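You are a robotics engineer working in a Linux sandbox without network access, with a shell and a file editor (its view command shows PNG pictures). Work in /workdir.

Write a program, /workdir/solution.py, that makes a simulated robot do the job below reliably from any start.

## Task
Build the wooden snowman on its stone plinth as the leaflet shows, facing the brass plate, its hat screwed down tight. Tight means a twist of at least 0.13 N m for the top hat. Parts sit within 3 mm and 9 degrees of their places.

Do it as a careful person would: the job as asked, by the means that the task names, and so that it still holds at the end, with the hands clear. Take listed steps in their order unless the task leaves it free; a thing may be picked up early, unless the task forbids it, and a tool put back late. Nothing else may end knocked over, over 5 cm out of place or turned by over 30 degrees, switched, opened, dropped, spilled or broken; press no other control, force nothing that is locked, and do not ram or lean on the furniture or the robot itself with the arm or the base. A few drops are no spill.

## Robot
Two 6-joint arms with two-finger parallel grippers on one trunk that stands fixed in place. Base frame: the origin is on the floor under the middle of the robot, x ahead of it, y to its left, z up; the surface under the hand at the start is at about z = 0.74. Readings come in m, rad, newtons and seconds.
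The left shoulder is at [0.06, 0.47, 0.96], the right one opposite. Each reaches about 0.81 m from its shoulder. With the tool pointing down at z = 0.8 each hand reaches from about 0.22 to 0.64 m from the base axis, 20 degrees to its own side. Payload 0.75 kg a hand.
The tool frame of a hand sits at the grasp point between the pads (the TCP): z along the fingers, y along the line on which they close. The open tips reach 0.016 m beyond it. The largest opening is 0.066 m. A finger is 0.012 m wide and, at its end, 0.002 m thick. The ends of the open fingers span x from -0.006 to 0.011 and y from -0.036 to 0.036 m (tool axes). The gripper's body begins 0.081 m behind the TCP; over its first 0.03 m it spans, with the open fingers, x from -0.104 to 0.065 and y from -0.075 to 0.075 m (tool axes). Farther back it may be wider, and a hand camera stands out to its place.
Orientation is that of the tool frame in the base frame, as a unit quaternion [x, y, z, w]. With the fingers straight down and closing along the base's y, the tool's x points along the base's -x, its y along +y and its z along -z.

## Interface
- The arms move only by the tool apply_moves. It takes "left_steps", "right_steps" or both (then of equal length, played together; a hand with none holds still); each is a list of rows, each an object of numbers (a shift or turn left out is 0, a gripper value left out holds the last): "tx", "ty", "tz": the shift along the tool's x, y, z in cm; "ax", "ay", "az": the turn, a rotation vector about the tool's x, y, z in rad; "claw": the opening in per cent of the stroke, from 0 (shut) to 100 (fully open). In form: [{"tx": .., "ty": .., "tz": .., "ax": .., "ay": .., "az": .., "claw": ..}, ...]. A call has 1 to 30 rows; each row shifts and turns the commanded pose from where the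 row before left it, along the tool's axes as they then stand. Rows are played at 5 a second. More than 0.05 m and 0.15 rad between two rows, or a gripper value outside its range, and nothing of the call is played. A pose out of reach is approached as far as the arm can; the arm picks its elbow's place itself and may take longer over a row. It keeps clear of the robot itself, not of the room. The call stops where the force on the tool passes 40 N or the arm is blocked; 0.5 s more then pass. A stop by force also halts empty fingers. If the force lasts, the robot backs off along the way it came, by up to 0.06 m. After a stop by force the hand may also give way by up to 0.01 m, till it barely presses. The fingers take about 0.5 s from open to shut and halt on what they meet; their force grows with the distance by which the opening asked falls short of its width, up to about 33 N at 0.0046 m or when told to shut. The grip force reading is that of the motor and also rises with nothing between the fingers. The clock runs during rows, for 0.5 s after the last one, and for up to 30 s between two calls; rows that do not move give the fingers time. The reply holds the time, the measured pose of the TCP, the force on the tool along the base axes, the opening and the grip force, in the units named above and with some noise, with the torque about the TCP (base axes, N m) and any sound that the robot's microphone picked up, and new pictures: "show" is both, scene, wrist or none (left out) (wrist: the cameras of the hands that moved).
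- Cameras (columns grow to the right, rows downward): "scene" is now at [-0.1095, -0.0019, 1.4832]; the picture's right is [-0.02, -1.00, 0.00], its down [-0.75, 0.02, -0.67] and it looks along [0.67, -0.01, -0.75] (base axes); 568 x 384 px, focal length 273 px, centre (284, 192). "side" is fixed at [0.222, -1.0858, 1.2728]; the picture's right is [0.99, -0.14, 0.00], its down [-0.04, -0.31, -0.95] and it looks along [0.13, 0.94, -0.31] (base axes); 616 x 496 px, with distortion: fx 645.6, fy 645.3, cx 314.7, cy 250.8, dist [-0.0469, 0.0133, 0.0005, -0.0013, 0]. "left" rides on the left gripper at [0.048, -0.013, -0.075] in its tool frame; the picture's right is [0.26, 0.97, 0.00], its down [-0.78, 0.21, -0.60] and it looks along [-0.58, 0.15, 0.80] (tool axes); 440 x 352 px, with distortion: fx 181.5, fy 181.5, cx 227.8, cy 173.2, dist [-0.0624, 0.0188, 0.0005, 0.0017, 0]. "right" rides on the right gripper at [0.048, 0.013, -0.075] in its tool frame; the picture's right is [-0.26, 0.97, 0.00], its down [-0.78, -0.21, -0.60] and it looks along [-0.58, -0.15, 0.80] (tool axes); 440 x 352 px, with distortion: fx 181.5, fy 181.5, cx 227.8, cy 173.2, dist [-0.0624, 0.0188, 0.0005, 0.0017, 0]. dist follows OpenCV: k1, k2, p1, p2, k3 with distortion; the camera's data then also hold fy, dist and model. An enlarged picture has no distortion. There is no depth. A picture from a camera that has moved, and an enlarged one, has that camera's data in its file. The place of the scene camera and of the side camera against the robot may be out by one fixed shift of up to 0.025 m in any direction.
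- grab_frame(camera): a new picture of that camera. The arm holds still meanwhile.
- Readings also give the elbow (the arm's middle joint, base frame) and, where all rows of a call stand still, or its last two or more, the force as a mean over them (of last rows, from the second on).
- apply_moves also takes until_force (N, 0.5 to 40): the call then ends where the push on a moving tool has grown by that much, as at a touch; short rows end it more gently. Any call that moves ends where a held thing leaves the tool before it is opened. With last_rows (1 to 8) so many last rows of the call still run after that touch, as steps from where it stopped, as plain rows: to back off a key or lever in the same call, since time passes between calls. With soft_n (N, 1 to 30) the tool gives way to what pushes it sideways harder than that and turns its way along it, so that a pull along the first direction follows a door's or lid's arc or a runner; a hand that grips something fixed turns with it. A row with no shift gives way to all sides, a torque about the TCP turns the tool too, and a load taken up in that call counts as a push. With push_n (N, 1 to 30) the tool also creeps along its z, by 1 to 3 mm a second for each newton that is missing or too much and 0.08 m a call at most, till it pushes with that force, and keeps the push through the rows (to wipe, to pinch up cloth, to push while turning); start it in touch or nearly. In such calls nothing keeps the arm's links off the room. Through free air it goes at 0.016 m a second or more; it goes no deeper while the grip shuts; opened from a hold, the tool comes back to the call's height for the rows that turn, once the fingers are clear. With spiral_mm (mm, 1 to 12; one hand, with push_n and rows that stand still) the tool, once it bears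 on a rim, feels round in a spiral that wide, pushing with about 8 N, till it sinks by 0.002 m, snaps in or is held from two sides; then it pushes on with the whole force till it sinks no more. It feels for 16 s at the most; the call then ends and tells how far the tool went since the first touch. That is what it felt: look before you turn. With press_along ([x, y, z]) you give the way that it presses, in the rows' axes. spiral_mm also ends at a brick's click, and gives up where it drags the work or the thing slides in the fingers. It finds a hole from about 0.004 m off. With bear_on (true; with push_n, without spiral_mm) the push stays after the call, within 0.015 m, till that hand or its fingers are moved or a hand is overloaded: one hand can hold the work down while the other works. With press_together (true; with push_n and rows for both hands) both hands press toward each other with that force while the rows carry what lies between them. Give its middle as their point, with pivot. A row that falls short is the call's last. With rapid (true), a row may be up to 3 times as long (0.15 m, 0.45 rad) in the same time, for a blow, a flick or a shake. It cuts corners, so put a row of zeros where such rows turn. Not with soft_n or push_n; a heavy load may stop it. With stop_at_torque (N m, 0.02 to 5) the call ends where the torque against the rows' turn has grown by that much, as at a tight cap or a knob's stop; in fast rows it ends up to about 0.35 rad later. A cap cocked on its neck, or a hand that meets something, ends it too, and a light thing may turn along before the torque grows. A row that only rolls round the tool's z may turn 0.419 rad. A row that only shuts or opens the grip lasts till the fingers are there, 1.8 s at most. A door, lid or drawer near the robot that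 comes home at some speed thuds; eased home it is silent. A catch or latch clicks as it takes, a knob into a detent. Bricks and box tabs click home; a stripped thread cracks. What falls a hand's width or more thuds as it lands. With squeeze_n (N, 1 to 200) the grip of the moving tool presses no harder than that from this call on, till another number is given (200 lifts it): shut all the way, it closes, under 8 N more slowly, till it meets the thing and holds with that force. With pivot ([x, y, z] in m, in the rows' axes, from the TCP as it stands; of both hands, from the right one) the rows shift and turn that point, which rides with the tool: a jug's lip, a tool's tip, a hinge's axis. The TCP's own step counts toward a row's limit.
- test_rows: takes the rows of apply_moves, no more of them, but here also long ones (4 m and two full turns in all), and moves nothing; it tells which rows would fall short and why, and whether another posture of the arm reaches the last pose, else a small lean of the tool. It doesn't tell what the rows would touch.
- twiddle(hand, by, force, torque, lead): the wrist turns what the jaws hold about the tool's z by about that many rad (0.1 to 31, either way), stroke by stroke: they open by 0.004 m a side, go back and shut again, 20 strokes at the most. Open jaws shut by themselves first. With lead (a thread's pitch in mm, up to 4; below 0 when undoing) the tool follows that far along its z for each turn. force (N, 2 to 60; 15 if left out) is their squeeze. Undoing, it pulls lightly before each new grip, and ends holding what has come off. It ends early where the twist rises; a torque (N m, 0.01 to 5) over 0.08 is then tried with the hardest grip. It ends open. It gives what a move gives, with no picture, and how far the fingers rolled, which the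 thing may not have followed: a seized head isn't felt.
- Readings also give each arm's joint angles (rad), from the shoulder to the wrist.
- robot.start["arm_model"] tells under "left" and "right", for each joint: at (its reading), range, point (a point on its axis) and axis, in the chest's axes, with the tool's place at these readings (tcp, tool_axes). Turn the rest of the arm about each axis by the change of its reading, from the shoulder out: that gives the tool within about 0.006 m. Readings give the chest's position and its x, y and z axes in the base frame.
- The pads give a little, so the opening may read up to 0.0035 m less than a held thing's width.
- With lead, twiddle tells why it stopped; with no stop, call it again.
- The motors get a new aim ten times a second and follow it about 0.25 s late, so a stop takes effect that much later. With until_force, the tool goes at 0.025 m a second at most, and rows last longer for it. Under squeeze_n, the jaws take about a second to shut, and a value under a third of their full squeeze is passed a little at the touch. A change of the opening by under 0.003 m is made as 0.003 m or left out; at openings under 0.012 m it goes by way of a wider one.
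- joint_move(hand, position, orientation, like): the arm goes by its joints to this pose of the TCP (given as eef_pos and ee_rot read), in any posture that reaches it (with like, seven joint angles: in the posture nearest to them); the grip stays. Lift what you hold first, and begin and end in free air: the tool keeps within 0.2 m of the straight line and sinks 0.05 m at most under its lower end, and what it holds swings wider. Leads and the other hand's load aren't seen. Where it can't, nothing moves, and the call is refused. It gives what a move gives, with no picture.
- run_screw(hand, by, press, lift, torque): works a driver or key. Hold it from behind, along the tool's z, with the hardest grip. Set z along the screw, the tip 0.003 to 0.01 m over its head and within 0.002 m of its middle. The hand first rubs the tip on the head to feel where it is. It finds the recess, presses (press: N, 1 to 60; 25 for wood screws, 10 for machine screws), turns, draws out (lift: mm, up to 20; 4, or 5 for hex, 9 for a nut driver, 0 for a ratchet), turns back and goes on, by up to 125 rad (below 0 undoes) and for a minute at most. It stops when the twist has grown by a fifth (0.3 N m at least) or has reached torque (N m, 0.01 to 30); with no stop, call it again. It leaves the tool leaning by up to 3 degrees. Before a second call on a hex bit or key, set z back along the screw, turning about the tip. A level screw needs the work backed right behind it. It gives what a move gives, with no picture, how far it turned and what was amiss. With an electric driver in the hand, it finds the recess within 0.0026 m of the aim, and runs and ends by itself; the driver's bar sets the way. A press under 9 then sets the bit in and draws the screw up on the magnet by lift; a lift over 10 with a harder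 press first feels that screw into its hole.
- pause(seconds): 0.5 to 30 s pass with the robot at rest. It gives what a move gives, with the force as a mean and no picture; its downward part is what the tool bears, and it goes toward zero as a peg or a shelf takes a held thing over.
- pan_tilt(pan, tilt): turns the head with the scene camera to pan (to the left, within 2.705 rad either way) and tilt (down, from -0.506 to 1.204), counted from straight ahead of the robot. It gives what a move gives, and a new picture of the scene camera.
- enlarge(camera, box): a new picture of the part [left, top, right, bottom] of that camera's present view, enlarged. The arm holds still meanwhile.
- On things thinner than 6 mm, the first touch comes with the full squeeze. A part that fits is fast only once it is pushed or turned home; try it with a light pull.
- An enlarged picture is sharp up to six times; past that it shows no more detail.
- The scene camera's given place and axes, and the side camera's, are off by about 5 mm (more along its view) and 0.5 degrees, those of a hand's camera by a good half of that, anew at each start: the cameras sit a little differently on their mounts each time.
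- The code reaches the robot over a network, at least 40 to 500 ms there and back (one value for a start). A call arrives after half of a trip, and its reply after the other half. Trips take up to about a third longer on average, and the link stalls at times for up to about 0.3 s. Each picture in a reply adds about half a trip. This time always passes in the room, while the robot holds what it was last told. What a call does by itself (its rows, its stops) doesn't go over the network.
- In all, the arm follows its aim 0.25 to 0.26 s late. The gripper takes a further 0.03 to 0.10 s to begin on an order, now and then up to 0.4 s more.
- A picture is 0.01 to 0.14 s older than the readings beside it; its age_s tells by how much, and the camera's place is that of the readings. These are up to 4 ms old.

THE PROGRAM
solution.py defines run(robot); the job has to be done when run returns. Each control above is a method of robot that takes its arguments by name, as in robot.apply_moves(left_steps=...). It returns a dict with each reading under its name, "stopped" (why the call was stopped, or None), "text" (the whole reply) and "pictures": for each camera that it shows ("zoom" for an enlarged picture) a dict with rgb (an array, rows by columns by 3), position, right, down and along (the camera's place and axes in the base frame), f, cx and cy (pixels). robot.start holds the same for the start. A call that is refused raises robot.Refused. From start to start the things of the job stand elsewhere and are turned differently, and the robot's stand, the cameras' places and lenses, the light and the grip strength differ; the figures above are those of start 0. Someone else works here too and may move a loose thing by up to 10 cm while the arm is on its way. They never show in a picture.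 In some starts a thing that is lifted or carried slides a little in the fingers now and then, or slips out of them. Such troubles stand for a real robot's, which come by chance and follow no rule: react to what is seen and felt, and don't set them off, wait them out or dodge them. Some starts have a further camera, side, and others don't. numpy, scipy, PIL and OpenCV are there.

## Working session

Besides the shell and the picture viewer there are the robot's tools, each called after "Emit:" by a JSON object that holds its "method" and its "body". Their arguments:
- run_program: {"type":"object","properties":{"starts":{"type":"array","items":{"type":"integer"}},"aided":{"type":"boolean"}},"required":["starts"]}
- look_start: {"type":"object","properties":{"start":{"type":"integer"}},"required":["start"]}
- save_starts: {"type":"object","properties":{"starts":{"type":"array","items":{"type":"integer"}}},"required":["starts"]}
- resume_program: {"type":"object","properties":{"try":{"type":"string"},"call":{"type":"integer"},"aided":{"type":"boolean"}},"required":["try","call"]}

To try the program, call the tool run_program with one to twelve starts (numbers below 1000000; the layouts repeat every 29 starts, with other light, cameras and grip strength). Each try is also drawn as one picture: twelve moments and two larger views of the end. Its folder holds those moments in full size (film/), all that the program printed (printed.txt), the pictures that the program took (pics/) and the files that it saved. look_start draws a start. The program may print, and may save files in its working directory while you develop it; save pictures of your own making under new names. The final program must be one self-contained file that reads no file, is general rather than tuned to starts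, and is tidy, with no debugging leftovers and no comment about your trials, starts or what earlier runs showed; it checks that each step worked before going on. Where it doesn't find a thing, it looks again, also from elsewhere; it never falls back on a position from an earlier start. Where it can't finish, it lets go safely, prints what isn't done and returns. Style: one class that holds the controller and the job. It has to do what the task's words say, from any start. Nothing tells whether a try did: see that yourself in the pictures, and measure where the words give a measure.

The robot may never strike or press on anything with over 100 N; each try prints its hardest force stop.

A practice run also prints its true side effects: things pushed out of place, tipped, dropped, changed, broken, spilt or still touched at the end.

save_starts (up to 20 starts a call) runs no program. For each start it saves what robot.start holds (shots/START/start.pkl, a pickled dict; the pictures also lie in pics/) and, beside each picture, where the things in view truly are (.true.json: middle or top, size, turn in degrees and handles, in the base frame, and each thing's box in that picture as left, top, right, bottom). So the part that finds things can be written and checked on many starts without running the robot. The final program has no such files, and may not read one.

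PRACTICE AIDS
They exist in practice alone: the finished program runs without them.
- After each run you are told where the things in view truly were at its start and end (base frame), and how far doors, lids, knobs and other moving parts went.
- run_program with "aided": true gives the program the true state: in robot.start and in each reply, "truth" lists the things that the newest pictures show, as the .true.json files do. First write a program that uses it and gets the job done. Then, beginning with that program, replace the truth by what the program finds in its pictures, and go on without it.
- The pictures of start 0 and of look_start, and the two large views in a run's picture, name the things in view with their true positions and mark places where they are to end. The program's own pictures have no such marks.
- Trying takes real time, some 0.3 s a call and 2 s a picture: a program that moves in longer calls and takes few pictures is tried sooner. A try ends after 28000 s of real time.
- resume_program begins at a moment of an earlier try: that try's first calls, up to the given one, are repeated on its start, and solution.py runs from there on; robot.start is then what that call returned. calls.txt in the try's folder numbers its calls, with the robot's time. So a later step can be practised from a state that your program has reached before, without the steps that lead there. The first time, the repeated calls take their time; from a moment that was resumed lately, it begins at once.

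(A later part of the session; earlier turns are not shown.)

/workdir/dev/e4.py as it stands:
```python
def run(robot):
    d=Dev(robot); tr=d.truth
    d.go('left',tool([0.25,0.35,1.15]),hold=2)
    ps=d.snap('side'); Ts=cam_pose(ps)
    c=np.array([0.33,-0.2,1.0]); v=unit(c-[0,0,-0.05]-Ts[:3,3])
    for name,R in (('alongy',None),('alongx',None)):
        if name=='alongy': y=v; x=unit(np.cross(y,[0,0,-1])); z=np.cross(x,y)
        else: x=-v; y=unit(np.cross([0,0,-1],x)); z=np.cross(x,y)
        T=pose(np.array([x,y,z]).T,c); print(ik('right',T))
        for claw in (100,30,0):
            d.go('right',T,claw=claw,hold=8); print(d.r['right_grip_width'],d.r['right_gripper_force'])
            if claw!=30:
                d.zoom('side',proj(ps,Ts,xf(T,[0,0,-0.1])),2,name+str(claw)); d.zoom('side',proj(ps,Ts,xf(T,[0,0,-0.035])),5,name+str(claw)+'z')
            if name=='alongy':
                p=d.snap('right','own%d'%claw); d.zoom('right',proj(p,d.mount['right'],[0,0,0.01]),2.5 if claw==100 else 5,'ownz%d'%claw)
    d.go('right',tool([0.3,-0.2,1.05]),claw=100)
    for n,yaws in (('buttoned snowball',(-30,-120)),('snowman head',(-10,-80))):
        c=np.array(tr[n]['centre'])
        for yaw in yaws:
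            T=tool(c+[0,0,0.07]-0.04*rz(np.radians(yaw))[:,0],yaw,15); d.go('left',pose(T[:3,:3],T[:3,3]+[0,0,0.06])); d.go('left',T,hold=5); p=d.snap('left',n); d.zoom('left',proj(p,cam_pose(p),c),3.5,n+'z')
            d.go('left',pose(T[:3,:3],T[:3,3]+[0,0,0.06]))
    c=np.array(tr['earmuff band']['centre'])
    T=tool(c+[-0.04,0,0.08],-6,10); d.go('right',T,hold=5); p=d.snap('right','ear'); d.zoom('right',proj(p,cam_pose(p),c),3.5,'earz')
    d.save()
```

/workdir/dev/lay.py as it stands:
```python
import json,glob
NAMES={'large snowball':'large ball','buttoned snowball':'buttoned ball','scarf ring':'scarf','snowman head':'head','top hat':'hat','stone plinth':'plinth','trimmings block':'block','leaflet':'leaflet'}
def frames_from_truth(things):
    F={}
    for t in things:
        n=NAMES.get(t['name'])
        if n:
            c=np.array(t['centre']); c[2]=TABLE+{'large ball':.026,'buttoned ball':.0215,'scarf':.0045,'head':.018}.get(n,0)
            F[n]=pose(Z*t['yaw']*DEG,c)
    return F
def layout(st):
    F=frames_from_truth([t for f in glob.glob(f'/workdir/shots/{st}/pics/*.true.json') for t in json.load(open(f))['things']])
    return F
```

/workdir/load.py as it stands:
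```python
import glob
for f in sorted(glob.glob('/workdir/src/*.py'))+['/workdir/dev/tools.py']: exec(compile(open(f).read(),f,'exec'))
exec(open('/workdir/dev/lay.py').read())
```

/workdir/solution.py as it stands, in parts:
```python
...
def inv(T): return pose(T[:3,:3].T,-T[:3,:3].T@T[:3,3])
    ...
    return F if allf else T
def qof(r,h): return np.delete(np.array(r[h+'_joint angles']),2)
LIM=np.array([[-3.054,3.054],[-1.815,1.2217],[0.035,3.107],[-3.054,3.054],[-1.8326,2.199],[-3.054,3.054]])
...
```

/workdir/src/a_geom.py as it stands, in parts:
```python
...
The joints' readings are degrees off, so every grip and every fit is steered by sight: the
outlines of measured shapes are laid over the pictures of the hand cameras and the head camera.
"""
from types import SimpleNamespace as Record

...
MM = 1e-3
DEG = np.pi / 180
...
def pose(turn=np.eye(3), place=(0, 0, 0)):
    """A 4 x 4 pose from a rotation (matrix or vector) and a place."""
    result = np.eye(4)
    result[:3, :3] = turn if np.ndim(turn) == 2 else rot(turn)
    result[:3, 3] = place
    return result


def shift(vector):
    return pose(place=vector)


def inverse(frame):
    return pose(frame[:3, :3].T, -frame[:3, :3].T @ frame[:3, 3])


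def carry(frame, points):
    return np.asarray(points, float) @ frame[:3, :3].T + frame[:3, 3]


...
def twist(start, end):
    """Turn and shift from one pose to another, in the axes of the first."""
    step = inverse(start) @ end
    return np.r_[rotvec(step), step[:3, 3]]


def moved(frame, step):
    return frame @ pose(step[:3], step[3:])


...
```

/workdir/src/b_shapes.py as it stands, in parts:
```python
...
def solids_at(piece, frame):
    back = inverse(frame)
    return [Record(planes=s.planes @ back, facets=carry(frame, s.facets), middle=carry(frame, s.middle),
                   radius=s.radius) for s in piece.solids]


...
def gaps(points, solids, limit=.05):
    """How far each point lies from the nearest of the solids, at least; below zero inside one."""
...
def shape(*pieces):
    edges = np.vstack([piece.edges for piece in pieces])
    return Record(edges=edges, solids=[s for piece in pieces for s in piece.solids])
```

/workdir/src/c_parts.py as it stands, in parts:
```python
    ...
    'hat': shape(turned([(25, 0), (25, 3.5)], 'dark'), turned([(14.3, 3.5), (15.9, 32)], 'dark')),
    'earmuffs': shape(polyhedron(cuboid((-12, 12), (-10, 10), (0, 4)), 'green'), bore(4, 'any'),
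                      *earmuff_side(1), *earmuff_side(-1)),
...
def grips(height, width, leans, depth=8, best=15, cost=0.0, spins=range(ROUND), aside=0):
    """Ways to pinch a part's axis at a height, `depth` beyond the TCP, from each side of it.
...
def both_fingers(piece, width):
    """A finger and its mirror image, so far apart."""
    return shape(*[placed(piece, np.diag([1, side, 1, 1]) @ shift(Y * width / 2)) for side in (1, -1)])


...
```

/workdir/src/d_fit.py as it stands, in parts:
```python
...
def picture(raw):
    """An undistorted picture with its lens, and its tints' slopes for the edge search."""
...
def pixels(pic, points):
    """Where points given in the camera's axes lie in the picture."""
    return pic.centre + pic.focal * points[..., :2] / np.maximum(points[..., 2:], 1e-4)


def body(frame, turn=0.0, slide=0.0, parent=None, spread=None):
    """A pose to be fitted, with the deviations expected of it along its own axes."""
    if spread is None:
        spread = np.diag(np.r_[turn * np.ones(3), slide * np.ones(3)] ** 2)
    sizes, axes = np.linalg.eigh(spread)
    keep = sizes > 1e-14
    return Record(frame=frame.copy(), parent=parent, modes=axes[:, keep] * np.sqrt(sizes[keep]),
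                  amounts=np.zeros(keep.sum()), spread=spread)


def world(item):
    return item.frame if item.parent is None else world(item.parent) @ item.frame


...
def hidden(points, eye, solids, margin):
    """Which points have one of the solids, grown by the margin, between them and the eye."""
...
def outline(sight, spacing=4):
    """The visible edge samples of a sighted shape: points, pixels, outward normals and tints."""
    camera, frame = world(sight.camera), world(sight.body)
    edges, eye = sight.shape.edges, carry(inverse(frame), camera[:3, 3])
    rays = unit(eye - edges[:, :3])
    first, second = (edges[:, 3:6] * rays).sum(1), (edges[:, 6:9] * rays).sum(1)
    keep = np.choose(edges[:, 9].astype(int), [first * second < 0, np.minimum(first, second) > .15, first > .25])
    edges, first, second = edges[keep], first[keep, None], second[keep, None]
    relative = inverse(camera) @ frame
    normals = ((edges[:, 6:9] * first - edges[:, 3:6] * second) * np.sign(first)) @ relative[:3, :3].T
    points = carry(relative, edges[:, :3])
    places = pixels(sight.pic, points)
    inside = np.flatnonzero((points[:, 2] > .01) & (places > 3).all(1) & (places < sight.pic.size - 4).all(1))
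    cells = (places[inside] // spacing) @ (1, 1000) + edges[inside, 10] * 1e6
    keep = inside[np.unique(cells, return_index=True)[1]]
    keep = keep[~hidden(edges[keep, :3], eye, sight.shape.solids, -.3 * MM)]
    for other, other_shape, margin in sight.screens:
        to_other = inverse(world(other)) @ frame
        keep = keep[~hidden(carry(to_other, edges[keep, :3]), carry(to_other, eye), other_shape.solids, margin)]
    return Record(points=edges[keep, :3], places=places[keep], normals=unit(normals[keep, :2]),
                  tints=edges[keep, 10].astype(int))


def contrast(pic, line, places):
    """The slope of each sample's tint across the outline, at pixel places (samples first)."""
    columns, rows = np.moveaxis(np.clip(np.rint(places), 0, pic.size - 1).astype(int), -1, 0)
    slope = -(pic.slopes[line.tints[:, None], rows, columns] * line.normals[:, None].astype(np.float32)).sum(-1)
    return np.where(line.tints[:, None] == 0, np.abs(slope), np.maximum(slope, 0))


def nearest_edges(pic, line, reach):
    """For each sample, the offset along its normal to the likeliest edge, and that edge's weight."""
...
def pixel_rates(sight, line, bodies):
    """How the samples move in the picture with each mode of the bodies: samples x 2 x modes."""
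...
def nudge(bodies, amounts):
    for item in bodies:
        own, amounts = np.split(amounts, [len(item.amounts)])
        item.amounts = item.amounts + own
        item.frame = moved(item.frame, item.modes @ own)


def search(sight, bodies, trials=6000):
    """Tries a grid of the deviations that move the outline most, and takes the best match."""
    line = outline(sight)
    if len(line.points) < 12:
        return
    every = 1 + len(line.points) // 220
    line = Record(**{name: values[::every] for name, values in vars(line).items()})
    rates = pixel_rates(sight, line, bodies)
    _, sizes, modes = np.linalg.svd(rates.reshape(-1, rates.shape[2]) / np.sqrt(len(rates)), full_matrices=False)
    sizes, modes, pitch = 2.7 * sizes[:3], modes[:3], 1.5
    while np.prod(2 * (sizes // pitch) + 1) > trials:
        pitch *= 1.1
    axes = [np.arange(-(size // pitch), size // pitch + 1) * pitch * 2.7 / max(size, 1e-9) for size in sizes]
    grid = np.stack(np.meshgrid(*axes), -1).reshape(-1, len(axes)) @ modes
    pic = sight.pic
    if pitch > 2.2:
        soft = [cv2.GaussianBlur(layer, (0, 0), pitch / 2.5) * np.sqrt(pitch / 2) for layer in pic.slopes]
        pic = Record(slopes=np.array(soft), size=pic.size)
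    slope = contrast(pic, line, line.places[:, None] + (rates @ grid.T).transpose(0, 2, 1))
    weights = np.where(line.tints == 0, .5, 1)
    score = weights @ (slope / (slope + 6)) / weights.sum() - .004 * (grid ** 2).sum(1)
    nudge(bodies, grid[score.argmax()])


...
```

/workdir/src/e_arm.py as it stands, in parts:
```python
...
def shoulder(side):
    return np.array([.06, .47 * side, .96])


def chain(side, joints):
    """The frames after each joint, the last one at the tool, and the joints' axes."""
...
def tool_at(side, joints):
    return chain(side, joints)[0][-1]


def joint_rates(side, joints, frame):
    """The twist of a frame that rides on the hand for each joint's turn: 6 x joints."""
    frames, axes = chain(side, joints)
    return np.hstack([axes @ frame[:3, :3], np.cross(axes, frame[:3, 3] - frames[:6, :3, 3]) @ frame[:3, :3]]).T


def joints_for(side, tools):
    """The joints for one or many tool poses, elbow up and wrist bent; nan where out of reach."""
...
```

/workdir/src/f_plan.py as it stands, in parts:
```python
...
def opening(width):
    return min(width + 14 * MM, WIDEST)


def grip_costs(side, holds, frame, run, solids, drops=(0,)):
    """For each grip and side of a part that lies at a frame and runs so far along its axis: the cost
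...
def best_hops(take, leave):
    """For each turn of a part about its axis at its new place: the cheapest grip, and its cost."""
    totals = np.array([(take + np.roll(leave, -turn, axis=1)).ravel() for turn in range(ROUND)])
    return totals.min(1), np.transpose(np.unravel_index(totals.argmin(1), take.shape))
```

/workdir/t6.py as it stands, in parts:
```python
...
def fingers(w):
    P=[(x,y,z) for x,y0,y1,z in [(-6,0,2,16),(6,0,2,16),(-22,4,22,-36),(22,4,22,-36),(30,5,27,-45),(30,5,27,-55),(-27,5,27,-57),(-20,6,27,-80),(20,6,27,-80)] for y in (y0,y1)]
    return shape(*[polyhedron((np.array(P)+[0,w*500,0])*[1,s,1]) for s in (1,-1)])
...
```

```bash
cd /workdir; python3 - <<'E'
s=open('src/d_fit.py').read()
a=s.index("def body("); b=s.index("def world(")
s=s[:a]+'''def doubt(turn=0.0, slide=0.0):
    """The covariance of a pose from its deviations about and along its own axes, in degrees and mm."""
    return np.diag(np.r_[np.ones(3) * turn * DEG, np.ones(3) * slide * MM] ** 2)


def loosen(item, spread):
    """Lets the next fit move a body from where it is by about this spread."""
    sizes, axes = np.linalg.eigh(spread)
    keep = sizes > 1e-14
    item.spread, item.modes, item.amounts = spread, axes[:, keep] * np.sqrt(sizes[keep]), np.zeros(keep.sum())
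    return item


def body(frame, spread=doubt(), parent=None, **more):
    """A pose to be fitted; with a parent, it rides on that body."""
    return loosen(Record(frame=frame.copy(), parent=parent, **more), spread)


'''+s[b:]
a=s.index("def search("); 
s=s[:a]+'''def search(sights, bodies, trials=6000):
    """Tries a grid of the deviations that move the outlines in one picture most, and takes the best match."""
    lines = [outline(sight) for sight in sights]
    count = sum(len(line.points) for line in lines)
    if count < 12:
        return
    every = 1 + count // 260
    rates = np.vstack([pixel_rates(sight, line, bodies) for sight, line in zip(sights, lines)])[::every]
    line = Record(**{name: np.concatenate([getattr(one, name) for one in lines])[::every] for name in vars(lines[0])})
    _, sizes, modes = np.linalg.svd(rates.reshape(-1, rates.shape[2]) / np.sqrt(len(rates)), full_matrices=False)
    sizes, modes, pitch = 2.7 * sizes[:3], modes[:3], 1.5
    while np.prod(2 * (sizes // pitch) + 1) > trials:
        pitch *= 1.1
    axes = [np.arange(-(size // pitch), size // pitch + 1) * pitch * 2.7 / max(size, 1e-9) for size in sizes]
    grid = np.stack(np.meshgrid(*axes), -1).reshape(-1, len(axes)) @ modes
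    pic = sights[0].pic
    if pitch > 2.2:
        soft = [cv2.GaussianBlur(layer, (0, 0), pitch / 2.5) * np.sqrt(pitch / 2) for layer in pic.slopes]
        pic = Record(slopes=np.array(soft), size=pic.size)
    slope = contrast(pic, line, line.places[:, None] + (rates @ grid.T).transpose(0, 2, 1))
    weights = np.where(line.tints == 0, .5, 1)
    score = weights @ (slope / (slope + 6)) / weights.sum() - .004 * (grid ** 2).sum(1)
    nudge(bodies, grid[score.argmax()])


def refine(sights, bodies, reaches=(6, 4, 2, 2)):
    """Fits the bodies to the edges of all sights; notes each sight's support and each body's spread.

    Each sight's outline may also be a little too wide or too narrow as a whole."""
    count = sum(len(item.amounts) for item in bodies)
    for reach in reaches:
        rates, offsets, weights = [np.zeros((0, count + len(sights)))], [[]], [[]]
        for sight, own in zip(sights, np.eye(len(sights))):
            line = outline(sight)
            sight.count, sight.support = len(line.points), 0.0
            if sight.count:
                offset, weight = nearest_edges(sight.pic, line, reach)
                depth = carry(inverse(world(sight.camera)) @ world(sight.body), line.points)[:, 2]
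                noise = np.hypot(1, sight.pic.focal * .15 * MM / depth)
                sight.support = np.mean((weight > .3) & (np.abs(offset) < 1.2 * noise))
                across = (line.normals[:, None] @ pixel_rates(sight, line, bodies))[:, 0] / noise[:, None]
                rates.append(np.hstack([across, np.tile(.25 * own, (sight.count, 1))]))
                offsets.append(offset / noise)
                weights.append(weight)
        rates, offsets, weights = np.vstack(rates), np.concatenate(offsets), np.concatenate(weights)
        amounts = np.concatenate([item.amounts for item in bodies] + [np.zeros(len(sights))])
        step = np.zeros(len(amounts))
        for scale in np.geomspace(reach, max(.5, reach / 5), 5):
            trust = weights / (1 + ((offsets - rates @ step) / scale) ** 2) ** 2
            information = rates.T @ (rates * trust[:, None]) + np.eye(len(amounts))
            step = np.linalg.solve(information, rates.T @ (trust * offsets) - amounts)
        nudge(bodies, step)
    spread, start = np.linalg.inv(information), 0
    for item in bodies:
        end = start + len(item.amounts)
        item.spread, start = item.modes @ spread[start:end, start:end] @ item.modes.T, end
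'''
s=s.replace("""    for other, other_shape, margin in sight.screens:
        to_other = inverse(world(other)) @ frame
        keep = keep[~hidden(carry(to_other, edges[keep, :3]), carry(to_other, eye), other_shape.solids, margin)]
""","""    for other in sight.screens:
        to_other = inverse(world(other)) @ frame
        keep = keep[~hidden(carry(to_other, edges[keep, :3]), carry(to_other, eye), other.shape.solids, .4 * MM)]
""")
s=s.replace("edges, eye = sight.shape.edges,","edges, eye = sight.body.shape.edges,").replace("eye, sight.shape.solids, -.3 * MM","eye, sight.body.shape.solids, -.3 * MM")
open('src/d_fit.py','w').write(s)
E
cat > src/g_builder.py <<'E'


# ---------------------------------------------------------------- the controller and the job

PLAY = np.array([2.5, 14, 4.5, 5, 3.5, 2.5]) * 1e-3
PARKED = np.array([0, -.6, 1.65, 0, 1.75, 0])
ON_TABLE = np.array([0, 0, 1]), np.array([1, 1, 0])


class Trouble(Exception):
    """A step did not work."""


class Builder:
    def __init__(self, robot):
        self.robot = robot
        self.things = {}
        self.arms = [self.new_arm(name, side) for name, side in SIDES.items()]
        self.note(robot.start)

    def new_arm(self, name, side):
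        """An arm's state. `error` is what its readings lack: six joint angles and a shift of its base."""
        start = self.robot.start
        joints = np.delete(start[name + '_joint angles'], 2)
        hand = body(tool_at(side, joints))
        camera = body(inverse(hand.frame) @ picture(start['pictures'][name]).told, parent=hand)
        return Record(name=name, side=side, hand=hand, camera=camera, fingers=body(np.eye(4), parent=hand),
                      command=joints, sag=np.zeros(6), error=np.zeros(9), held=None, joints=joints,
                      spread=np.diag(np.array([.012, .015, .015, .045, .045, .045, .012, .012, .012]) ** 2))

    # ------------------------------------------------------------ readings and motion

    def note(self, reply):
        for arm in self.arms:
            joints = np.delete(reply[arm.name + '_joint angles'], 2)
            way = np.linalg.norm(joints - arm.joints)
            arm.spread = arm.spread + way * np.diag(np.r_[[.004] * 6, [.001] * 3] ** 2)
            arm.joints, arm.width = joints, reply[arm.name + '_grip_width']
            arm.hand.frame = self.true_tool(arm, joints)
        return reply

    def true_tool(self, arm, joints):
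        return shift(arm.error[6:]) @ tool_at(arm.side, joints + arm.error[:6])

    def solve(self, arm, tools):
        joints = joints_for(arm.side, shift(-arm.error[6:]) @ tools) - arm.error[:6]
        if not ((joints > LIMITS[:, 0]) & (joints < LIMITS[:, 1])).all():
            raise Trouble(f'a pose is out of the {arm.name} arm\'s reach')
        return joints

    def play(self, arm, path, **options):
        """Takes the joints along a path, aiming past it by as much as each joint sticks."""
        here, lead, ways, rows = arm.joints, arm.command - arm.joints, np.zeros(6), []
        for joints in path:
            turning = np.abs(joints - here) > .0007
            ways, here = np.where(turning, np.sign(joints - here), ways), np.where(turning, joints, here)
            command = here + np.where(ways, arm.sag + ways * PLAY, lead)
            step = twist(tool_at(arm.side, arm.command), tool_at(arm.side, command))
            rows.append(dict(zip(('ax', 'ay', 'az', 'tx', 'ty', 'tz'), (step * (1, 1, 1, 100, 100, 100)).tolist())))
            arm.command = command
        rows.append({})
        for first in range(0, len(rows), 30):
            reply = self.note(self.robot.apply_moves(**{arm.name + '_steps': rows[first:first + 30]}, **options))
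            if reply['stopped']:
                arm.command = arm.joints + arm.sag
                raise Trouble(f'the {arm.name} arm was stopped: {reply["stopped"]}')
        return ways

    def follow(self, arm, path):
        """Plays a path through free air and learns from its end how the joints sag there."""
        ways = self.play(arm, path)
        arm.sag = np.where(ways, arm.command - arm.joints - ways * PLAY, arm.sag)

    def line(self, arm, tool, pace=12 * MM):
        """The joints' path along a straight line to a tool pose, easing off at its end."""
        start = arm.hand.frame
        step = twist(start, tool)
        count = int(np.ceil(max(np.linalg.norm(step[3:]) / pace, np.linalg.norm(step[:3]) / .06, 1e-3) * 1.5))
        shares = np.sin(np.linspace(0, np.pi / 2, count + 1)[1:])
        return self.solve(arm, np.array([moved(start, step * share) for share in shares]))

    def glide(self, arm, tool, pace=12 * MM):
        self.follow(arm, self.line(arm, tool, pace))

    def solids(self, but=None):
        return [s for thing in self.things.values() if thing is not but for s in solids_at(thing.shape, world(thing))]

    def room(self, arm, joints, solids):
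        """How much room the hand, the forearm and a held part have at some joint angles."""
        frames = shift(arm.error[6:]) @ chain(arm.side, joints + arm.error[:6])[0]
        finger = FINGER_SKIN[::2] + Y * arm.width / 2
        points = [finger, finger * (1, -1, 1), PALM_SKIN]
        if arm.held:
            points.append(carry(arm.held.frame, arm.held.skin))
        points = carry(frames[-1], np.vstack(points))
        forearm = np.linspace(frames[2, :3, 3], frames[3, :3, 3], 8)
        return min(gaps(points, solids, .04).min(), points[:, 2].min() - TABLE, gaps(forearm, solids, .09).min() - .05)

    def spaced(self, arm, corners):
        """A path through joint angles, in steps that fit into rows."""
        path = []
        for start, end in zip(corners, corners[1:]):
            tools = [tool_at(arm.side, joints) for joints in np.linspace(start, end, 7)]
            steps = np.array([twist(*pair) for pair in zip(tools, tools[1:])])
            count = 6 * max(np.linalg.norm(steps[:, 3:], axis=1).max() / .03, np.linalg.norm(steps[:, :3], axis=1).max() / .11)
            path += list(np.linspace(start, end, 2 + int(max(count, np.abs(end - start).max() / .12)))[1:])
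        return path

    def travel(self, arm, goal):
        """Goes to the joint angles by a way that keeps clear of all things."""
        start, solids = arm.joints, self.solids(but=arm.held)
        ends = [(tool_at(arm.side, joints)[:3, 3], self.room(arm, joints, solids)) for joints in (start, goal)]

        def clear(joints):
            place = tool_at(arm.side, joints)[:3, 3]
            need = min(.03, *(.7 * room - MM + .15 * np.linalg.norm(place - end) for end, room in ends))
            return self.room(arm, joints, solids) >= need

        def raised(joints, height):
            higher = joints_for(arm.side, shift(Z * height) @ tool_at(arm.side, joints))
            straight = np.abs(higher - joints).max() < 1 and (higher > LIMITS[:, 0]).all() and (higher < LIMITS[:, 1]).all()
            return higher if straight else joints - (0, height / .45, 0, 0, 0, 0)

        heights = sorted(itertools.product((0, .04, .08, .14, .22), repeat=2), key=sum)
        detours = [[raised(start, first), raised(goal, second)] for first, second in heights]
        chance = np.random.default_rng(0)
        for _ in range(150):
            detours.append([np.clip(raised(joints, chance.uniform(0, .15)) + chance.normal(0, .1, 6), *(LIMITS.T + [[.1], [-.1]]))
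                            for joints in (start, goal)])
        for detour in detours:
            path = self.spaced(arm, [start, *detour, goal])
            halves = [(first + second) / 2 for first, second in zip([start] + path, path)]
            if all(map(clear, path)) and all(map(clear, halves)):
                return self.follow(arm, path[:-1] + [path[-1] + (path[-2] - path[-1]) * share for share in (.4, .1, 0)])
        raise Trouble(f'no clear way for the {arm.name} arm')

    def park(self, arm):
        if np.abs(arm.joints - PARKED).max() > .1:
            self.travel(arm, PARKED)

    def claw(self, arm, width):
        rows = [{'claw': float(np.clip(100 * width / WIDEST, 0, 100))}, {}]
        self.note(self.robot.apply_moves(**{arm.name + '_steps': rows}))

    # ------------------------------------------------------------ seeing with a hand's camera

    def snap(self, camera, middle=None, zoom=1.0):
        """An undistorted picture of all that a camera sees, or an enlarged one around a pixel."""
        size = np.array(self.robot.start['pictures'][camera]['rgb'].shape[1::-1])
        half = size / zoom / 2
        middle = half if middle is None else np.clip(middle, half, size - half)
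        box = np.rint(np.r_[middle - half, middle + half]).astype(int).tolist()
        return picture(self.note(self.robot.enlarge(camera=camera, box=box))['pictures']['zoom'])

    def sights(self, pic, camera, things, screens):
        return [Record(pic=pic, camera=camera, body=thing, screens=[other for other in screens if other is not thing])
                for thing in things]

    def calibrate_camera(self, arm):
        """Finds how the camera truly sits on its hand from the finger tips in its picture."""
        pic = self.snap(arm.name)
        arm.fingers.shape = both_fingers(FINGER_TIP, arm.width)
        sights = self.sights(pic, loosen(arm.camera, doubt(.3, 3)), [arm.fingers], [])
        search(sights, [arm.camera])
        refine(sights, [arm.camera])
        self.show(sights)
        return sights[0].support > .7

    def look(self, arm, focus=None, zoom=3.0):
        """Fits the hand's true pose, and the things in view, to fresh pictures of the hand's camera."""
        pics = [self.snap(arm.name)]
        if focus is not None:
            pics.append(self.snap(arm.name, pixels(pics[0], carry(inverse(world(arm.camera)), focus)), zoom))
        arm.fingers.shape = both_fingers(WHOLE_FINGER, arm.width)
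        believed = arm.hand.frame
        rates = np.hstack([joint_rates(arm.side, arm.joints + arm.error[:6], shift(-arm.error[6:]) @ believed),
                           np.vstack([np.zeros((3, 3)), believed[:3, :3].T])])
        expected = rates @ arm.spread @ rates.T + doubt(.03, .15)
        loosen(arm.hand, expected)
        near = [thing for thing in self.things.values()
                if np.linalg.norm(world(thing)[:3, 3] - believed[:3, 3]) < .4]
        screens = near + [arm.fingers]
        seen = [sight.body for sight in self.sights(pics[0], arm.camera, near, screens) if len(outline(sight).points) > 8]
        for thing in seen:
            loosen(thing, thing.spread + thing.unrest)
        sights = [self.sights(pic, arm.camera, seen, screens) for pic in pics]
        search([sight for sight in sights[0] if sight.body is not arm.held], [arm.hand])
        for sight in sights[0]:
            if sight.body.parent in (None, arm.hand):
                search([sight], [sight.body], 1500)
        refine(sights[0], [arm.hand] + seen, (6, 3, 2) if focus is None else (6, 3))
        if focus is not None:
            refine(sights[0] + sights[1], [arm.hand] + seen, (4, 2, 2))
        gain = arm.spread @ rates.T @ np.linalg.inv(expected)
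        self.innovation = twist(believed, arm.hand.frame)
        arm.error = arm.error + gain @ twist(believed, arm.hand.frame)
        arm.spread = arm.spread - gain @ (expected - arm.hand.spread) @ gain.T
        for group in sights:
            self.show(group)
        return {sight.body.name: sight for sight in sights[0]}

    def show(self, sights):
        pass

    def overlook(self, arm, point, lean=15, turn=0):
        """Looks down on a point from a hand's length or two above it."""
        toward = point - shoulder(arm.side)
        tool = pose(Z * (np.arctan2(toward[1], toward[0]) + turn * DEG), point) @ at((0, 0, 0), -lean * Y) @ at((-40, 0, 240), 180 * Y)
        self.travel(arm, self.solve(arm, tool))
        return self.look(arm)

    # ------------------------------------------------------------ taking and fitting parts

    def add(self, name, kind, frame, spread, parent=None):
        unrest = doubt(.1 * ON_TABLE[0], .3 * ON_TABLE[1]) if parent is None else spread / 25
        self.things[name] = body(frame, spread, parent, name=name, shape=SHAPES[kind], unrest=unrest,
                                 skin=skin(SHAPES[kind], 6 * MM))

    def attach(self, thing, parent, spread):
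        """Lets a thing ride on a hand or another thing from where it is now."""
        thing.frame = world(thing) if parent is None else inverse(world(parent)) @ world(thing)
        thing.parent, thing.spread, thing.unrest = parent, spread, spread / 25

    def take(self, arm, name, hop):
        thing = self.things[name]
        self.claw(arm, opening(hop.width))
        self.travel(arm, self.solve(arm, world(thing) @ hop.grip @ shift(-Z * STANDOFF)))
        for back in (18 * MM, 0):
            self.look(arm)
            self.glide(arm, world(thing) @ hop.grip @ shift(-Z * back))
        for _ in range(4):
            self.look(arm)
            off = twist(arm.hand.frame, world(thing) @ hop.grip)
            print('take off', off[:3] / DEG, off[3:] / MM)
            if np.abs(off[3:]).max() < 1 * MM and np.abs(off[:3]).max() < 1.5 * DEG:
                break
            self.glide(arm, world(thing) @ hop.grip)
        grip = inverse(arm.hand.frame) @ world(thing)
        self.claw(arm, 0)
        print('width', arm.width, hop.width)
        if abs(arm.width - hop.width + 1.5 * MM) > 4 * MM:
            raise Trouble(f'the {name} is not in the fingers')
        self.attach(thing, arm.hand, doubt(1.5, .7))
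        thing.frame = shift(-Y * carry(grip, hop.grip[:3, 3])[1]) @ grip
        arm.held = thing
        before = thing.frame
        self.glide(arm, shift(world(thing)[:3, 2] * (hop.bed + 2 * HOVER)) @ arm.hand.frame, 6 * MM)
        self.look(arm)
        print('in hand', twist(before, thing.frame) / np.repeat([DEG, MM], 3))

    def put(self, arm, name, hop):
        thing, base = self.things[name], self.things['plinth']

        def seat(height):
            return world(base) @ hop.seat @ shift(Z * height)

        def tool(height):
            return seat(height) @ inverse(thing.frame)

        self.travel(arm, self.solve(arm, tool(hop.entry + 2 * HOVER)))
        mouth = seat(hop.mouth)[:3, 3]
        self.look(arm)
        self.glide(arm, tool(hop.entry + HOVER))
        self.look(arm, mouth)
        for _ in range(6):
            self.glide(arm, tool(hop.entry + 3 * MM))
            self.look(arm, mouth)
            off = twist(seat(hop.entry + 3 * MM), world(thing))
            print('hover', off / np.repeat([DEG, MM], 3), (arm.command - arm.joints) * 1e3)
            if np.linalg.norm(off[3:5]) < .5 * MM:
                break
        for height in hop.stages:
            self.play(arm, self.line(arm, tool(height), 4 * MM))
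            self.look(arm, mouth)
            print('in', height, twist(seat(0), world(thing)) / np.repeat([DEG, MM], 3), (arm.command - arm.joints) * 1e3)
        if name == 'hat':
            return
        self.claw(arm, opening(hop.width))
        arm.held = None
        self.attach(thing, base, doubt(2, .6))
        thing.frame = hop.seat.copy()
        self.glide(arm, arm.hand.frame @ shift(-Z * STANDOFF))
        self.look(arm)
        print('left', twist(hop.seat, thing.frame) / np.repeat([DEG, MM], 3))

    def plan(self, name):
        item, thing = PARTS[name], self.things[name]
        solids, best = self.solids(but=thing), (np.inf,)
        for arm in self.arms:
            take, _ = grip_costs(arm.side, item.grips, world(thing), item.bed, solids)
            leave, drops = grip_costs(arm.side, item.grips, world(self.things['plinth']) @ item.seat, item.entry, solids,
                                      np.arange(0, .06, .008) if name == 'large ball' else (0,))
            costs, ways = best_hops(take, leave)
            for turn in range(0, ROUND, ROUND // item.turns):
                if costs[turn] < best[0]:
                    row, spin = ways[turn]
                    drop = drops[row, (spin + turn) % ROUND]
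                    stages = [item.entry - 5 * MM, drop - 2 * MM] if item.entry < .016 else [item.entry - 12 * MM, item.entry - 22 * MM, drop - 2 * MM]
                    best = costs[turn], arm, Record(grip=item.grips[row].tools[spin], width=item.grips[row].width, bed=item.bed,
                                                    seat=item.seat @ SPINS[turn], entry=item.entry, stages=stages,
                                                    mouth=item.entry - (.02 if item.home is None and name != 'hat' else 0))
        if best[0] == np.inf:
            raise Trouble(f'no grip for the {name}')
        print('PLAN', name, best[0], best[1].name, np.degrees(np.arccos(-best[2].grip[2, 2])), best[2].width, best[2].stages)
        return best[1:]

    def prepare(self):
        self.survey()
        for arm in self.arms:
            self.park(arm)
        for arm in self.arms:
            print('camera', self.calibrate_camera(arm))
            middle = world(self.things['plinth'])[:3, 3] + Y * arm.side * .08
            for lean, turn in ((10, 0), (30, -35 * arm.side)):
                self.overlook(arm, middle, lean, turn)
            self.park(arm)

    def mount(self, name):
        arm, hop = self.plan(name)
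        for other in self.arms:
            if other is not arm:
                self.park(other)
        self.take(arm, name, hop)
        self.put(arm, name, hop)
E
sed -i 's/^from types import SimpleNamespace as Record/import itertools\nfrom types import SimpleNamespace as Record/' src/a_geom.py
cat > dev/hooks.py <<'E'
import pickle, time, sys, traceback, os
np.set_printoptions(precision=2, suppress=True, linewidth=200)
exec(open('/workdir/dev/lay.py').read())
def overlay(sights, scale=2):
    pic=sights[0].pic
    im=cv2.resize(np.clip(pic.colours[...,::-1],0,255).astype(np.uint8),None,fx=scale,fy=scale,interpolation=cv2.INTER_CUBIC)
    for s in sights:
        l=outline(s)
        if not len(l.points): continue
        off,w=nearest_edges(s.pic,l,3)
        for p,o,ww in zip(l.places,off,w):
            col=(0,255,0) if (ww>.3 and abs(o)<.6) else (0,255,255) if (ww>.3 and abs(o)<1.2) else (255,0,255)
            cv2.circle(im,tuple(int(x) for x in np.rint(((p+.5)*scale-.5)*16)),14,col,-1,cv2.LINE_AA,4)
    return im
LOG=open('log.txt','w')
def print(*a,**k):
    import builtins; builtins.print(*a,file=LOG,flush=True)
class Counter:
    def __init__(s,robot): s.r=robot; s.n=0; s.start=robot.start; s.Refused=robot.Refused; s.last=robot.start
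    def __getattr__(s,k):
        f=getattr(s.r,k)
        def g(**kw):
            r=f(**kw); s.n+=1; s.last=r
            if r.get('stopped') or 'sound' in r['text']: print('  REPLY',s.n,k,r['text'][:400].replace('\n',' | '))
            return r
        return g
class Dev(Builder):
    shown=0
    def show(s,sights):
        if not sights: return
        s.shown+=1; os.makedirs('ov',exist_ok=True)
        cv2.imwrite(f'ov/{s.shown:03d}.jpg',overlay(sights),[cv2.IMWRITE_JPEG_QUALITY,85])
        print(f'  [{s.shown} c{s.robot.n}]',' '.join(f"{getattr(x.body,'name','fing').replace(' ','')[:6]}:{x.count}/{x.support:.2f}" for x in sights if getattr(x,'count',0)>8), getattr(s,'innovation',np.zeros(6))/np.repeat([DEG,MM],3))
    def follow(s,arm,path):
        Builder.follow(s,arm,path); print('   joints off',np.rint((arm.joints-path[-1])*1e3).astype(int),'rows',len(path),'sag',np.rint(arm.sag*1e3).astype(int))
    def survey(s):
        st=int(os.getcwd().split('start')[-1]); F=layout(st%29)
        for n in ('plinth','block'): s.add(n,n,F[n],doubt(.7*ON_TABLE[0],1*ON_TABLE[1]))
        for n,p in PARTS.items():
            if p.home is None: s.add(n,p.kind,F[n],doubt(2*ON_TABLE[0],1.5*ON_TABLE[1]))
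            else: s.add(n,p.kind,p.home,doubt((2,2,2 if n=='earmuffs' else 0),.5),s.things['block'])
    def dump(s,tag):
        pickle.dump({k:v for k,v in vars(s).items() if k!='robot'},open(f'state_{tag.replace(" ","_")}_c{s.robot.n}.pkl','wb'))
E
cat > dev/e6.py <<'E'
def run(robot):
    b=Dev(Counter(robot))
    try:
        b.prepare(); b.dump('prep')
        for n in list(PARTS)[:4]: b.mount(n); b.dump(n)
    except Exception: print(traceback.format_exc())
E
cat > mk.sh <<'E'
#!/bin/bash
cd /workdir; if [ -z "$1" ]; then cat src/*.py > solution.py; else cat src/*.py dev/hooks.py dev/$1.py > solution.py; fi; python3 -c "import ast;ast.parse(open('/workdir/solution.py').read())"
E
chmod +x mk.sh; ./mk.sh e6; python3 -c "
exec(open('load.py').read()); print(tool_at(1,PARKED))"
```

```text
[[-0.9422  0.      0.335   0.2669]
 [ 0.      1.      0.      0.47  ]
 [-0.335   0.     -0.9422  1.2023]
 [ 0.      0.      0.      1.    ]]
```

Emit:
{"method": "run_program", "body": {"starts": [2], "aided": true}}

```text
start 2: the program ran to its end; ended at 11 s after 3 calls; force stops 0; side effects: none; picture: runs/010_start2/film.png
truly, at the start (base frame, m): stone plinth middle [0.405, 0.121, 0.834], turned -94.0 degrees; large snowball middle [0.275, 0.191, 0.766], turned -101.0 degrees; buttoned snowball middle [0.369, 0.37, 0.762], turned 13.0 degrees; snowman head middle [0.474, 0.282, 0.758], turned 48.0 degrees; scarf ring middle [0.372, 0.294, 0.744], turned -160.0 degrees; earmuff band middle [0.362, -0.137, 0.783], turned -95.0 degrees; carrot nose middle [0.235, -0.092, 0.788], turned -95.0 degrees; mitten arm middle [0.314, -0.098, 0.784], turned -95.0 degrees; mitten arm middle [0.308, -0.168, 0.784], turned -95.0 degrees; toy broom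 middle [0.416, -0.108, 0.806], turned -95.0 degrees; tall fir tree middle [0.413, -0.177, 0.798], turned -95.0 degrees; top hat middle [0.54, 0.183, 0.756], turned -75.0 degrees; trimmings block middle [0.336, -0.135, 0.771], turned -95.0 degrees; leaflet middle [0.707, 0.136, 0.873], turned -92.0 degrees
truly, at the end (base frame, m): stone plinth middle [0.405, 0.121, 0.834], turned -94.0 degrees; large snowball middle [0.275, 0.191, 0.766], turned -101.0 degrees; buttoned snowball middle [0.369, 0.37, 0.762], turned 13.0 degrees; snowman head middle [0.474, 0.282, 0.758], turned 48.0 degrees; scarf ring middle [0.372, 0.294, 0.744], turned -160.0 degrees; earmuff band middle [0.362, -0.137, 0.783], turned -95.0 degrees; carrot nose middle [0.235, -0.092, 0.788], turned -95.0 degrees; mitten arm middle [0.314, -0.098, 0.784], turned -95.0 degrees; mitten arm middle [0.308, -0.168, 0.784], turned -95.0 degrees; toy broom middle [0.416, -0.108, 0.806], turned -95.0 degrees; tall fir tree middle [0.413, -0.177, 0.798], turned -95.0 degrees; top hat middle [0.54, 0.183, 0.756], turned -75.0 degrees
```

```bash
cd /workdir; cat runs/010_start2/log.txt; cat runs/010_start2/calls.txt | cut -c1-300
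```

```text
   joints off [-30 -14   6  19   1 -17] rows 19 sag [30 14 -6  0 -1 17]
   joints off [-52 -16   6  30   2 -33] rows 24 sag [ 52  16  -6 -30  -2  33]
Traceback (most recent call last):
  File "solution.py", line 1021, in run
    b.prepare(); b.dump('prep')
    ~~~~~~~~~^^
  File "solution.py", line 962, in prepare
    print('camera', self.calibrate_camera(arm))
                    ~~~~~~~~~~~~~~~~~~~~~^^^^^
  File "solution.py", line 811, in calibrate_camera
    pic = self.snap(arm.name)
  File "solution.py", line 803, in snap
    return picture(self.note(self.robot.enlarge(camera=camera, box=box))['pictures']['zoom'])
                   ~~~~~~~~~^^^^^^^^^^^^^^^^^^^^^^^^^^^^^^^^^^^^^^^^^^^^
  File "solution.py", line 685, in note
    joints = np.delete(reply[arm.name + '_joint angles'], 2)
                       ~~~~~^^^^^^^^^^^^^^^^^^^^^^^^^^^^
KeyError: 'left_joint angles'

1 4.8 s apply_moves
2 10.6 s apply_moves
3 10.7 s enlarge
```

```bash
cd /workdir; python3 - <<'E'
s=open('src/g_builder.py').read()
s=s.replace("PARKED = np.array([0, -.6, 1.65, 0, 1.75, 0])","PARKED = np.array([0, -.3, 1.6, 0, 1.55, 0])")
s=s.replace("""    def park(self, arm):
        if np.abs(arm.joints - PARKED).max() > .1:
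            self.travel(arm, PARKED)
""","""    def park(self, arm):
        \"\"\"Takes an arm out of the way, and there ties its commanded pose to a known one again.\"\"\"
        if np.abs(arm.joints - PARKED).max() > .1:
            self.travel(arm, PARKED)
            tool = tool_at(arm.side, PARKED)
            self.note(self.robot.joint_move(hand=arm.name, position=tool[:3, 3].tolist(),
                                            orientation=Rotation.from_matrix(tool[:3, :3]).as_quat().tolist(),
                                            like=np.insert(PARKED, 2, 0).tolist()))
            arm.command, arm.sag = PARKED, np.zeros(6)
""")
s=s.replace("picture(self.note(self.robot.enlarge(camera=camera, box=box))['pictures']['zoom'])","picture(self.robot.enlarge(camera=camera, box=box)['pictures']['zoom'])")
open('src/g_builder.py','w').write(s)
E
./mk.sh e6
```

```text
(no output)
```

Emit:
{"method": "run_program", "body": {"starts": [2], "aided": true}}

```text
start 2: the program ran to its end; ended at 61 s after 33 calls; force stops 0; side effects: none; picture: runs/011_start2/film.png
truly, at the start (base frame, m): stone plinth middle [0.405, 0.121, 0.834], turned -94.0 degrees; large snowball middle [0.275, 0.191, 0.766], turned -101.0 degrees; buttoned snowball middle [0.369, 0.37, 0.762], turned 13.0 degrees; snowman head middle [0.474, 0.282, 0.758], turned 48.0 degrees; scarf ring middle [0.372, 0.294, 0.744], turned -160.0 degrees; earmuff band middle [0.362, -0.137, 0.783], turned -95.0 degrees; carrot nose middle [0.235, -0.092, 0.788], turned -95.0 degrees; mitten arm middle [0.314, -0.098, 0.784], turned -95.0 degrees; mitten arm middle [0.308, -0.168, 0.784], turned -95.0 degrees; toy broom middle [0.416, -0.108, 0.806], turned -95.0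 degrees; tall fir tree middle [0.413, -0.177, 0.798], turned -95.0 degrees; top hat middle [0.54, 0.183, 0.756], turned -75.0 degrees; trimmings block middle [0.336, -0.135, 0.771], turned -95.0 degrees; leaflet middle [0.707, 0.136, 0.873], turned -92.0 degrees
truly, at the end (base frame, m): stone plinth middle [0.405, 0.121, 0.834], turned -94.0 degrees; large snowball middle [0.275, 0.191, 0.766], turned -101.0 degrees; buttoned snowball middle [0.369, 0.37, 0.762], turned 13.0 degrees; snowman head middle [0.474, 0.282, 0.758], turned 48.0 degrees; scarf ring middle [0.372, 0.294, 0.744], turned -160.0 degrees; earmuff band middle [0.362, -0.137, 0.783], turned -95.0 degrees; carrot nose middle [0.235, -0.092, 0.788], turned -95.0 degrees; mitten arm middle [0.314, -0.098, 0.784], turned -95.0 degrees; mitten arm middle [0.308, -0.168, 0.784], turned -95.0 degrees; toy broom middle [0.416, -0.108, 0.806], turned -95.0 degrees; tall fir tree middle [0.413, -0.177, 0.798], turned -95.0 degrees; top hat middle [0.54, 0.183, 0.756], turned -75.0 degrees; trimmings block middle [0.336, -0.135, 0.771], turned -95.0 degrees; big white pom-pom middle [0.53, -0.457, 0.778], turned -90.0 degrees; big green pom-pom middle [0.53, -0.523, 0.778], turned -90.0 degrees; big red pom-pom middle [0.595, -0.457, 0.778], turned -90.0 degrees
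```

```bash
cd /workdir; cat runs/011_start2/log.txt | cut -c1-200
```

```text
   joints off [-16  -5   7  17  -2 -10] rows 16 sag [16  5 -7  0  2 10]
   joints off [-23  -7   7  19   2 -16] rows 22 sag [ 23   7  -7 -19  -2  16]
  [1 c5] fing:103/1.00 [0. 0. 0. 0. 0. 0.]
camera True
   joints off [-1 15  3 -7  2  0] rows 14 sag [  1 -15  -3   7  -2   0]
  [2 c7] plinth:186/0.97 largeb:58/1.00 button:61/0.95 scarf:34/1.00 head:31/0.71 hat:24/0.75 [-2.22  0.63  3.33 -2.36  0.93  1.07]
   joints off [ 1 -8  4  9 -6 -2] rows 17 sag [ 0 -7 -8 -1  4  2]
  [3 c9] plinth:158/0.97 largeb:53/0.91 button:13/1.00 scarf:42/0.76 head:37/0.86 hat:28/0.75 [-0.07  0.23 -0.08  0.55  0.96 -0.97]
   joints off [0 0 6 0 3 0] rows 20 sag [  0  -7 -14  -1   1   2]
  [4 c12] fing:108/0.99 [-0.07  0.23 -0.08  0.55  0.96 -0.97]
camera True
   joints off [ 0 16 15 -5 -4  0] rows 24 sag [  0 -16 -15   6   4   0]
  [5 c14] plinth:164/0.93 block:57/0.98 largeb:21/0.90 head:16/0.56 earmuf:29/0.59 hat:23/0.78 tree:44/0.75 broom:56/0.91 [ 0.35  0.22  0.1  -0.4  -1.59  0.18]
   joints off [  0   7 -10   2   2   6] rows 15 sag [  0 -23  -6   4   2  -6]
  [6 c16] plinth:152/0.92 block:77/0.97 righta:17/0.82 hat:22/0.86 broom:72/0.92 [-0.15  0.28 -0.09  0.82  1.05  1.44]
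   joints off [  2 -16   0  -2   3  -3] rows 22 sag [-2 -7 -6  6 -1 -3]
PLAN large ball 2.582509188226377 left 50.00000000000001 0.058 [0.1465, 0.1365, np.float64(-0.002)]
   joints off [-135  -60  -48   93   42 -247] rows 26 sag [135  60  48 -93 -42 247]
  [7 c21] plinth:207/0.85 largeb:89/0.84 button:34/0.85 scarf:24/0.67 head:21/0.43 [-0.26  0.07  0.15  0.83  2.95  1.68]
   joints off [ -77 -109  -45  168   90 -286] rows 6 sag [ 212  169   94 -261 -132  533]
  [8 c23] plinth:209/0.87 largeb:85/0.80 button:35/0.86 scarf:25/0.68 head:21/0.52 [ 0.02 -0.01 -0.03  0.   -0.27  0.06]
   joints off [ -36 -138  -48  220  119 -312] rows 7 sag [ 249  307  141 -481 -252  845]
  [9 c25] plinth:213/0.86 largeb:95/0.82 button:34/0.85 scarf:26/0.65 head:20/0.55 [ 0.05 -0.01 -0.02  0.23 -0.02 -0.12]
take off [ 7.31 -2.6  -2.2 ] [ 37.29 -12.33  29.15]
   joints off [ -33 -138  -46  219  119 -311] rows 7 sag [ 282  445  186 -700 -371 1155]
  [10 c27] plinth:214/0.83 largeb:91/0.84 button:34/0.82 scarf:26/0.65 head:21/0.62 [ 0.03 -0.02 -0.04 -0.07  0.05  0.06]
take off [ 7.28 -2.57 -2.24] [ 36.98 -12.56  29.33]
   joints off [ -34 -137  -46  219  119 -309] rows 7 sag [ 316  582  231 -918 -490 1465]
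  [11 c29] plinth:212/0.83 largeb:87/0.83 button:35/0.89 scarf:25/0.64 head:22/0.59 [ 0.03 -0.02 -0.02 -0.07  0.05 -0.  ]
take off [ 7.29 -2.55 -2.27] [ 36.87 -12.75  29.01]
   joints off [ -34 -137  -46  218  119 -308] rows 7 sag [  350   720   276 -1136  -609  1773]
  [12 c31] plinth:210/0.84 largeb:95/0.84 button:35/0.89 scarf:26/0.62 head:22/0.59 [ 0.02 -0.02 -0.    0.1   0.11  0.04]
take off [ 7.29 -2.53 -2.26] [ 36.71 -12.95  28.95]
   joints off [ -34 -137  -43  217  117 -307] rows 7 sag [  384   857   318 -1353  -725  2080]
width 0.0 0.058
Traceback (most recent call last):
  File "solution.py", line 1028, in run
    for n in list(PARTS)[:4]: b.mount(n); b.dump(n)
                              ~~~~~~~^^^
  File "solution.py", line 979, in mount
    self.take(arm, name, hop)
    ~~~~~~~~~^^^^^^^^^^^^^^^^
  File "solution.py", line 898, in take
    raise Trouble(f'the {name} is not in the fingers')
<run_path>.Trouble: the large ball is not in the fingers
```

View /workdir/runs/011_start2/film.png

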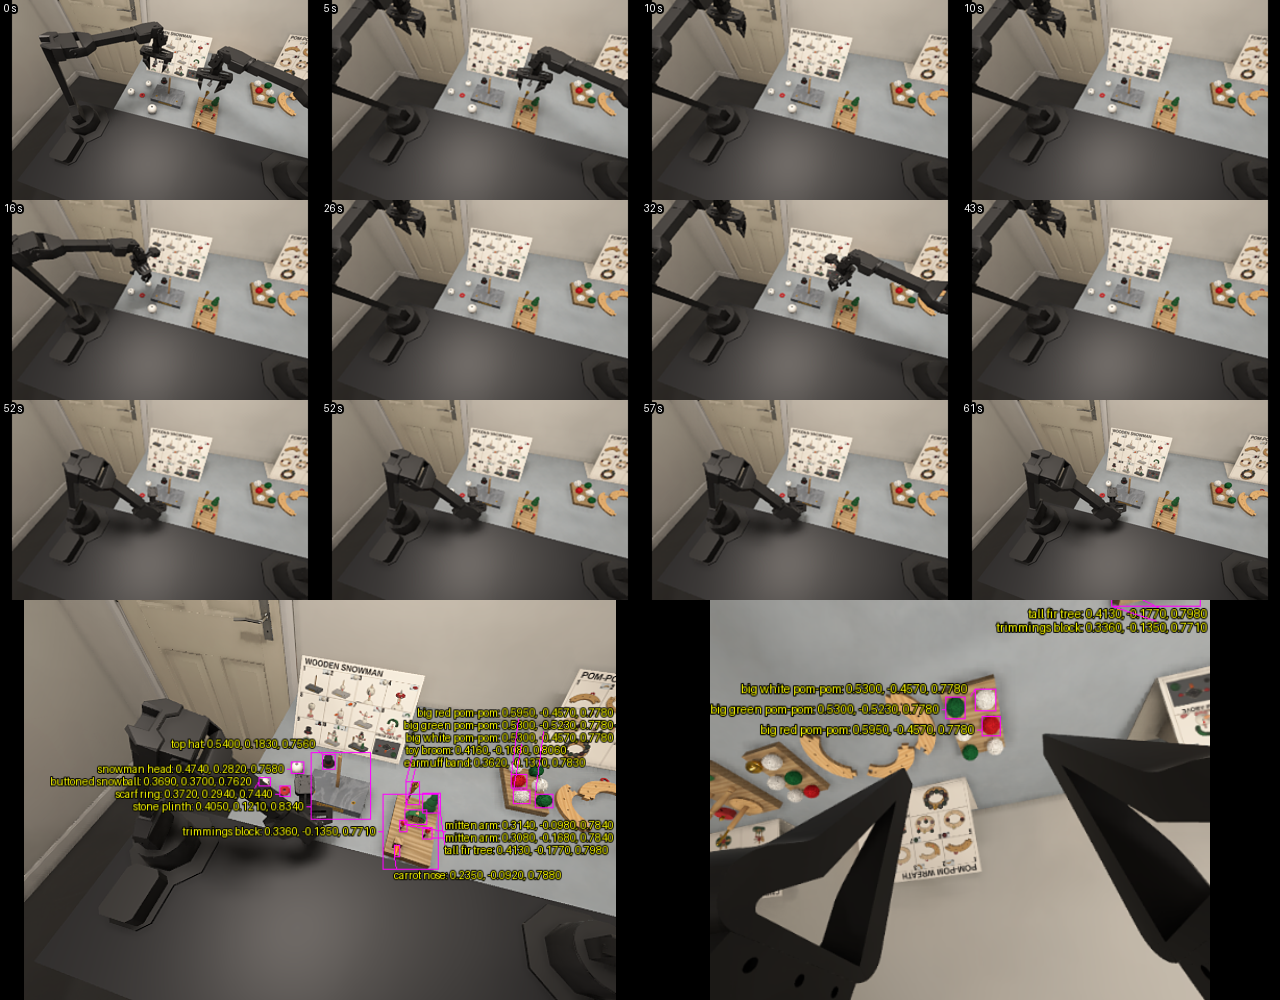

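```bash
cd /workdir; sed -n 18,24p runs/011_start2/calls.txt | cut -c1-400; ls runs/011_start2
```

```text
18 43.6 s joint_move
19 46.7 s apply_moves
20 51.9 s apply_moves
21 52.1 s enlarge
22 53.2 s apply_moves
23 53.4 s enlarge
24 54.5 s apply_moves
calls.txt
film
film.png
log.txt
ov
pics
printed.txt
solution.py
state_prep_c18.pkl
```

```bash
cd /workdir; cat > dev/e7.py <<'E'
def run(robot):
    b=Dev(Counter(robot)); b.survey(); rng=np.random.default_rng(0); out=[]
    for arm in b.arms: b.park(arm)
    for k in range(260):
        arm=b.arms[k%2]
        while True:
            p=rng.uniform([.2,-.35,.76],[.6,.35,1.0]); T=pose(Z*rng.uniform(-np.pi,np.pi),p)@pose(-Y*rng.uniform(0,1.3))@pose(Z*rng.uniform(-np.pi,np.pi))@at((0,0,0),180*Y)
            q=joints_for(arm.side,T)
            if (q>LIMITS[:,0]).all() and (q<LIMITS[:,1]).all(): break
        path=np.linspace(PARKED,q,31); tools=[tool_at(arm.side,j) for j in path]
        rows=[dict(zip(('ax','ay','az','tx','ty','tz'),(twist(a,c)*(1,1,1,100,100,100)).tolist())) for a,c in zip(tools,tools[1:])]
        r=robot.test_rows(**{arm.name+'_steps':rows})
        out.append((arm.side,q,{k:v for k,v in r.items() if k!='pictures'}))
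    pickle.dump(out,open('tests.pkl','wb'))
E
./mk.sh e7
```

```text
(no output)
```

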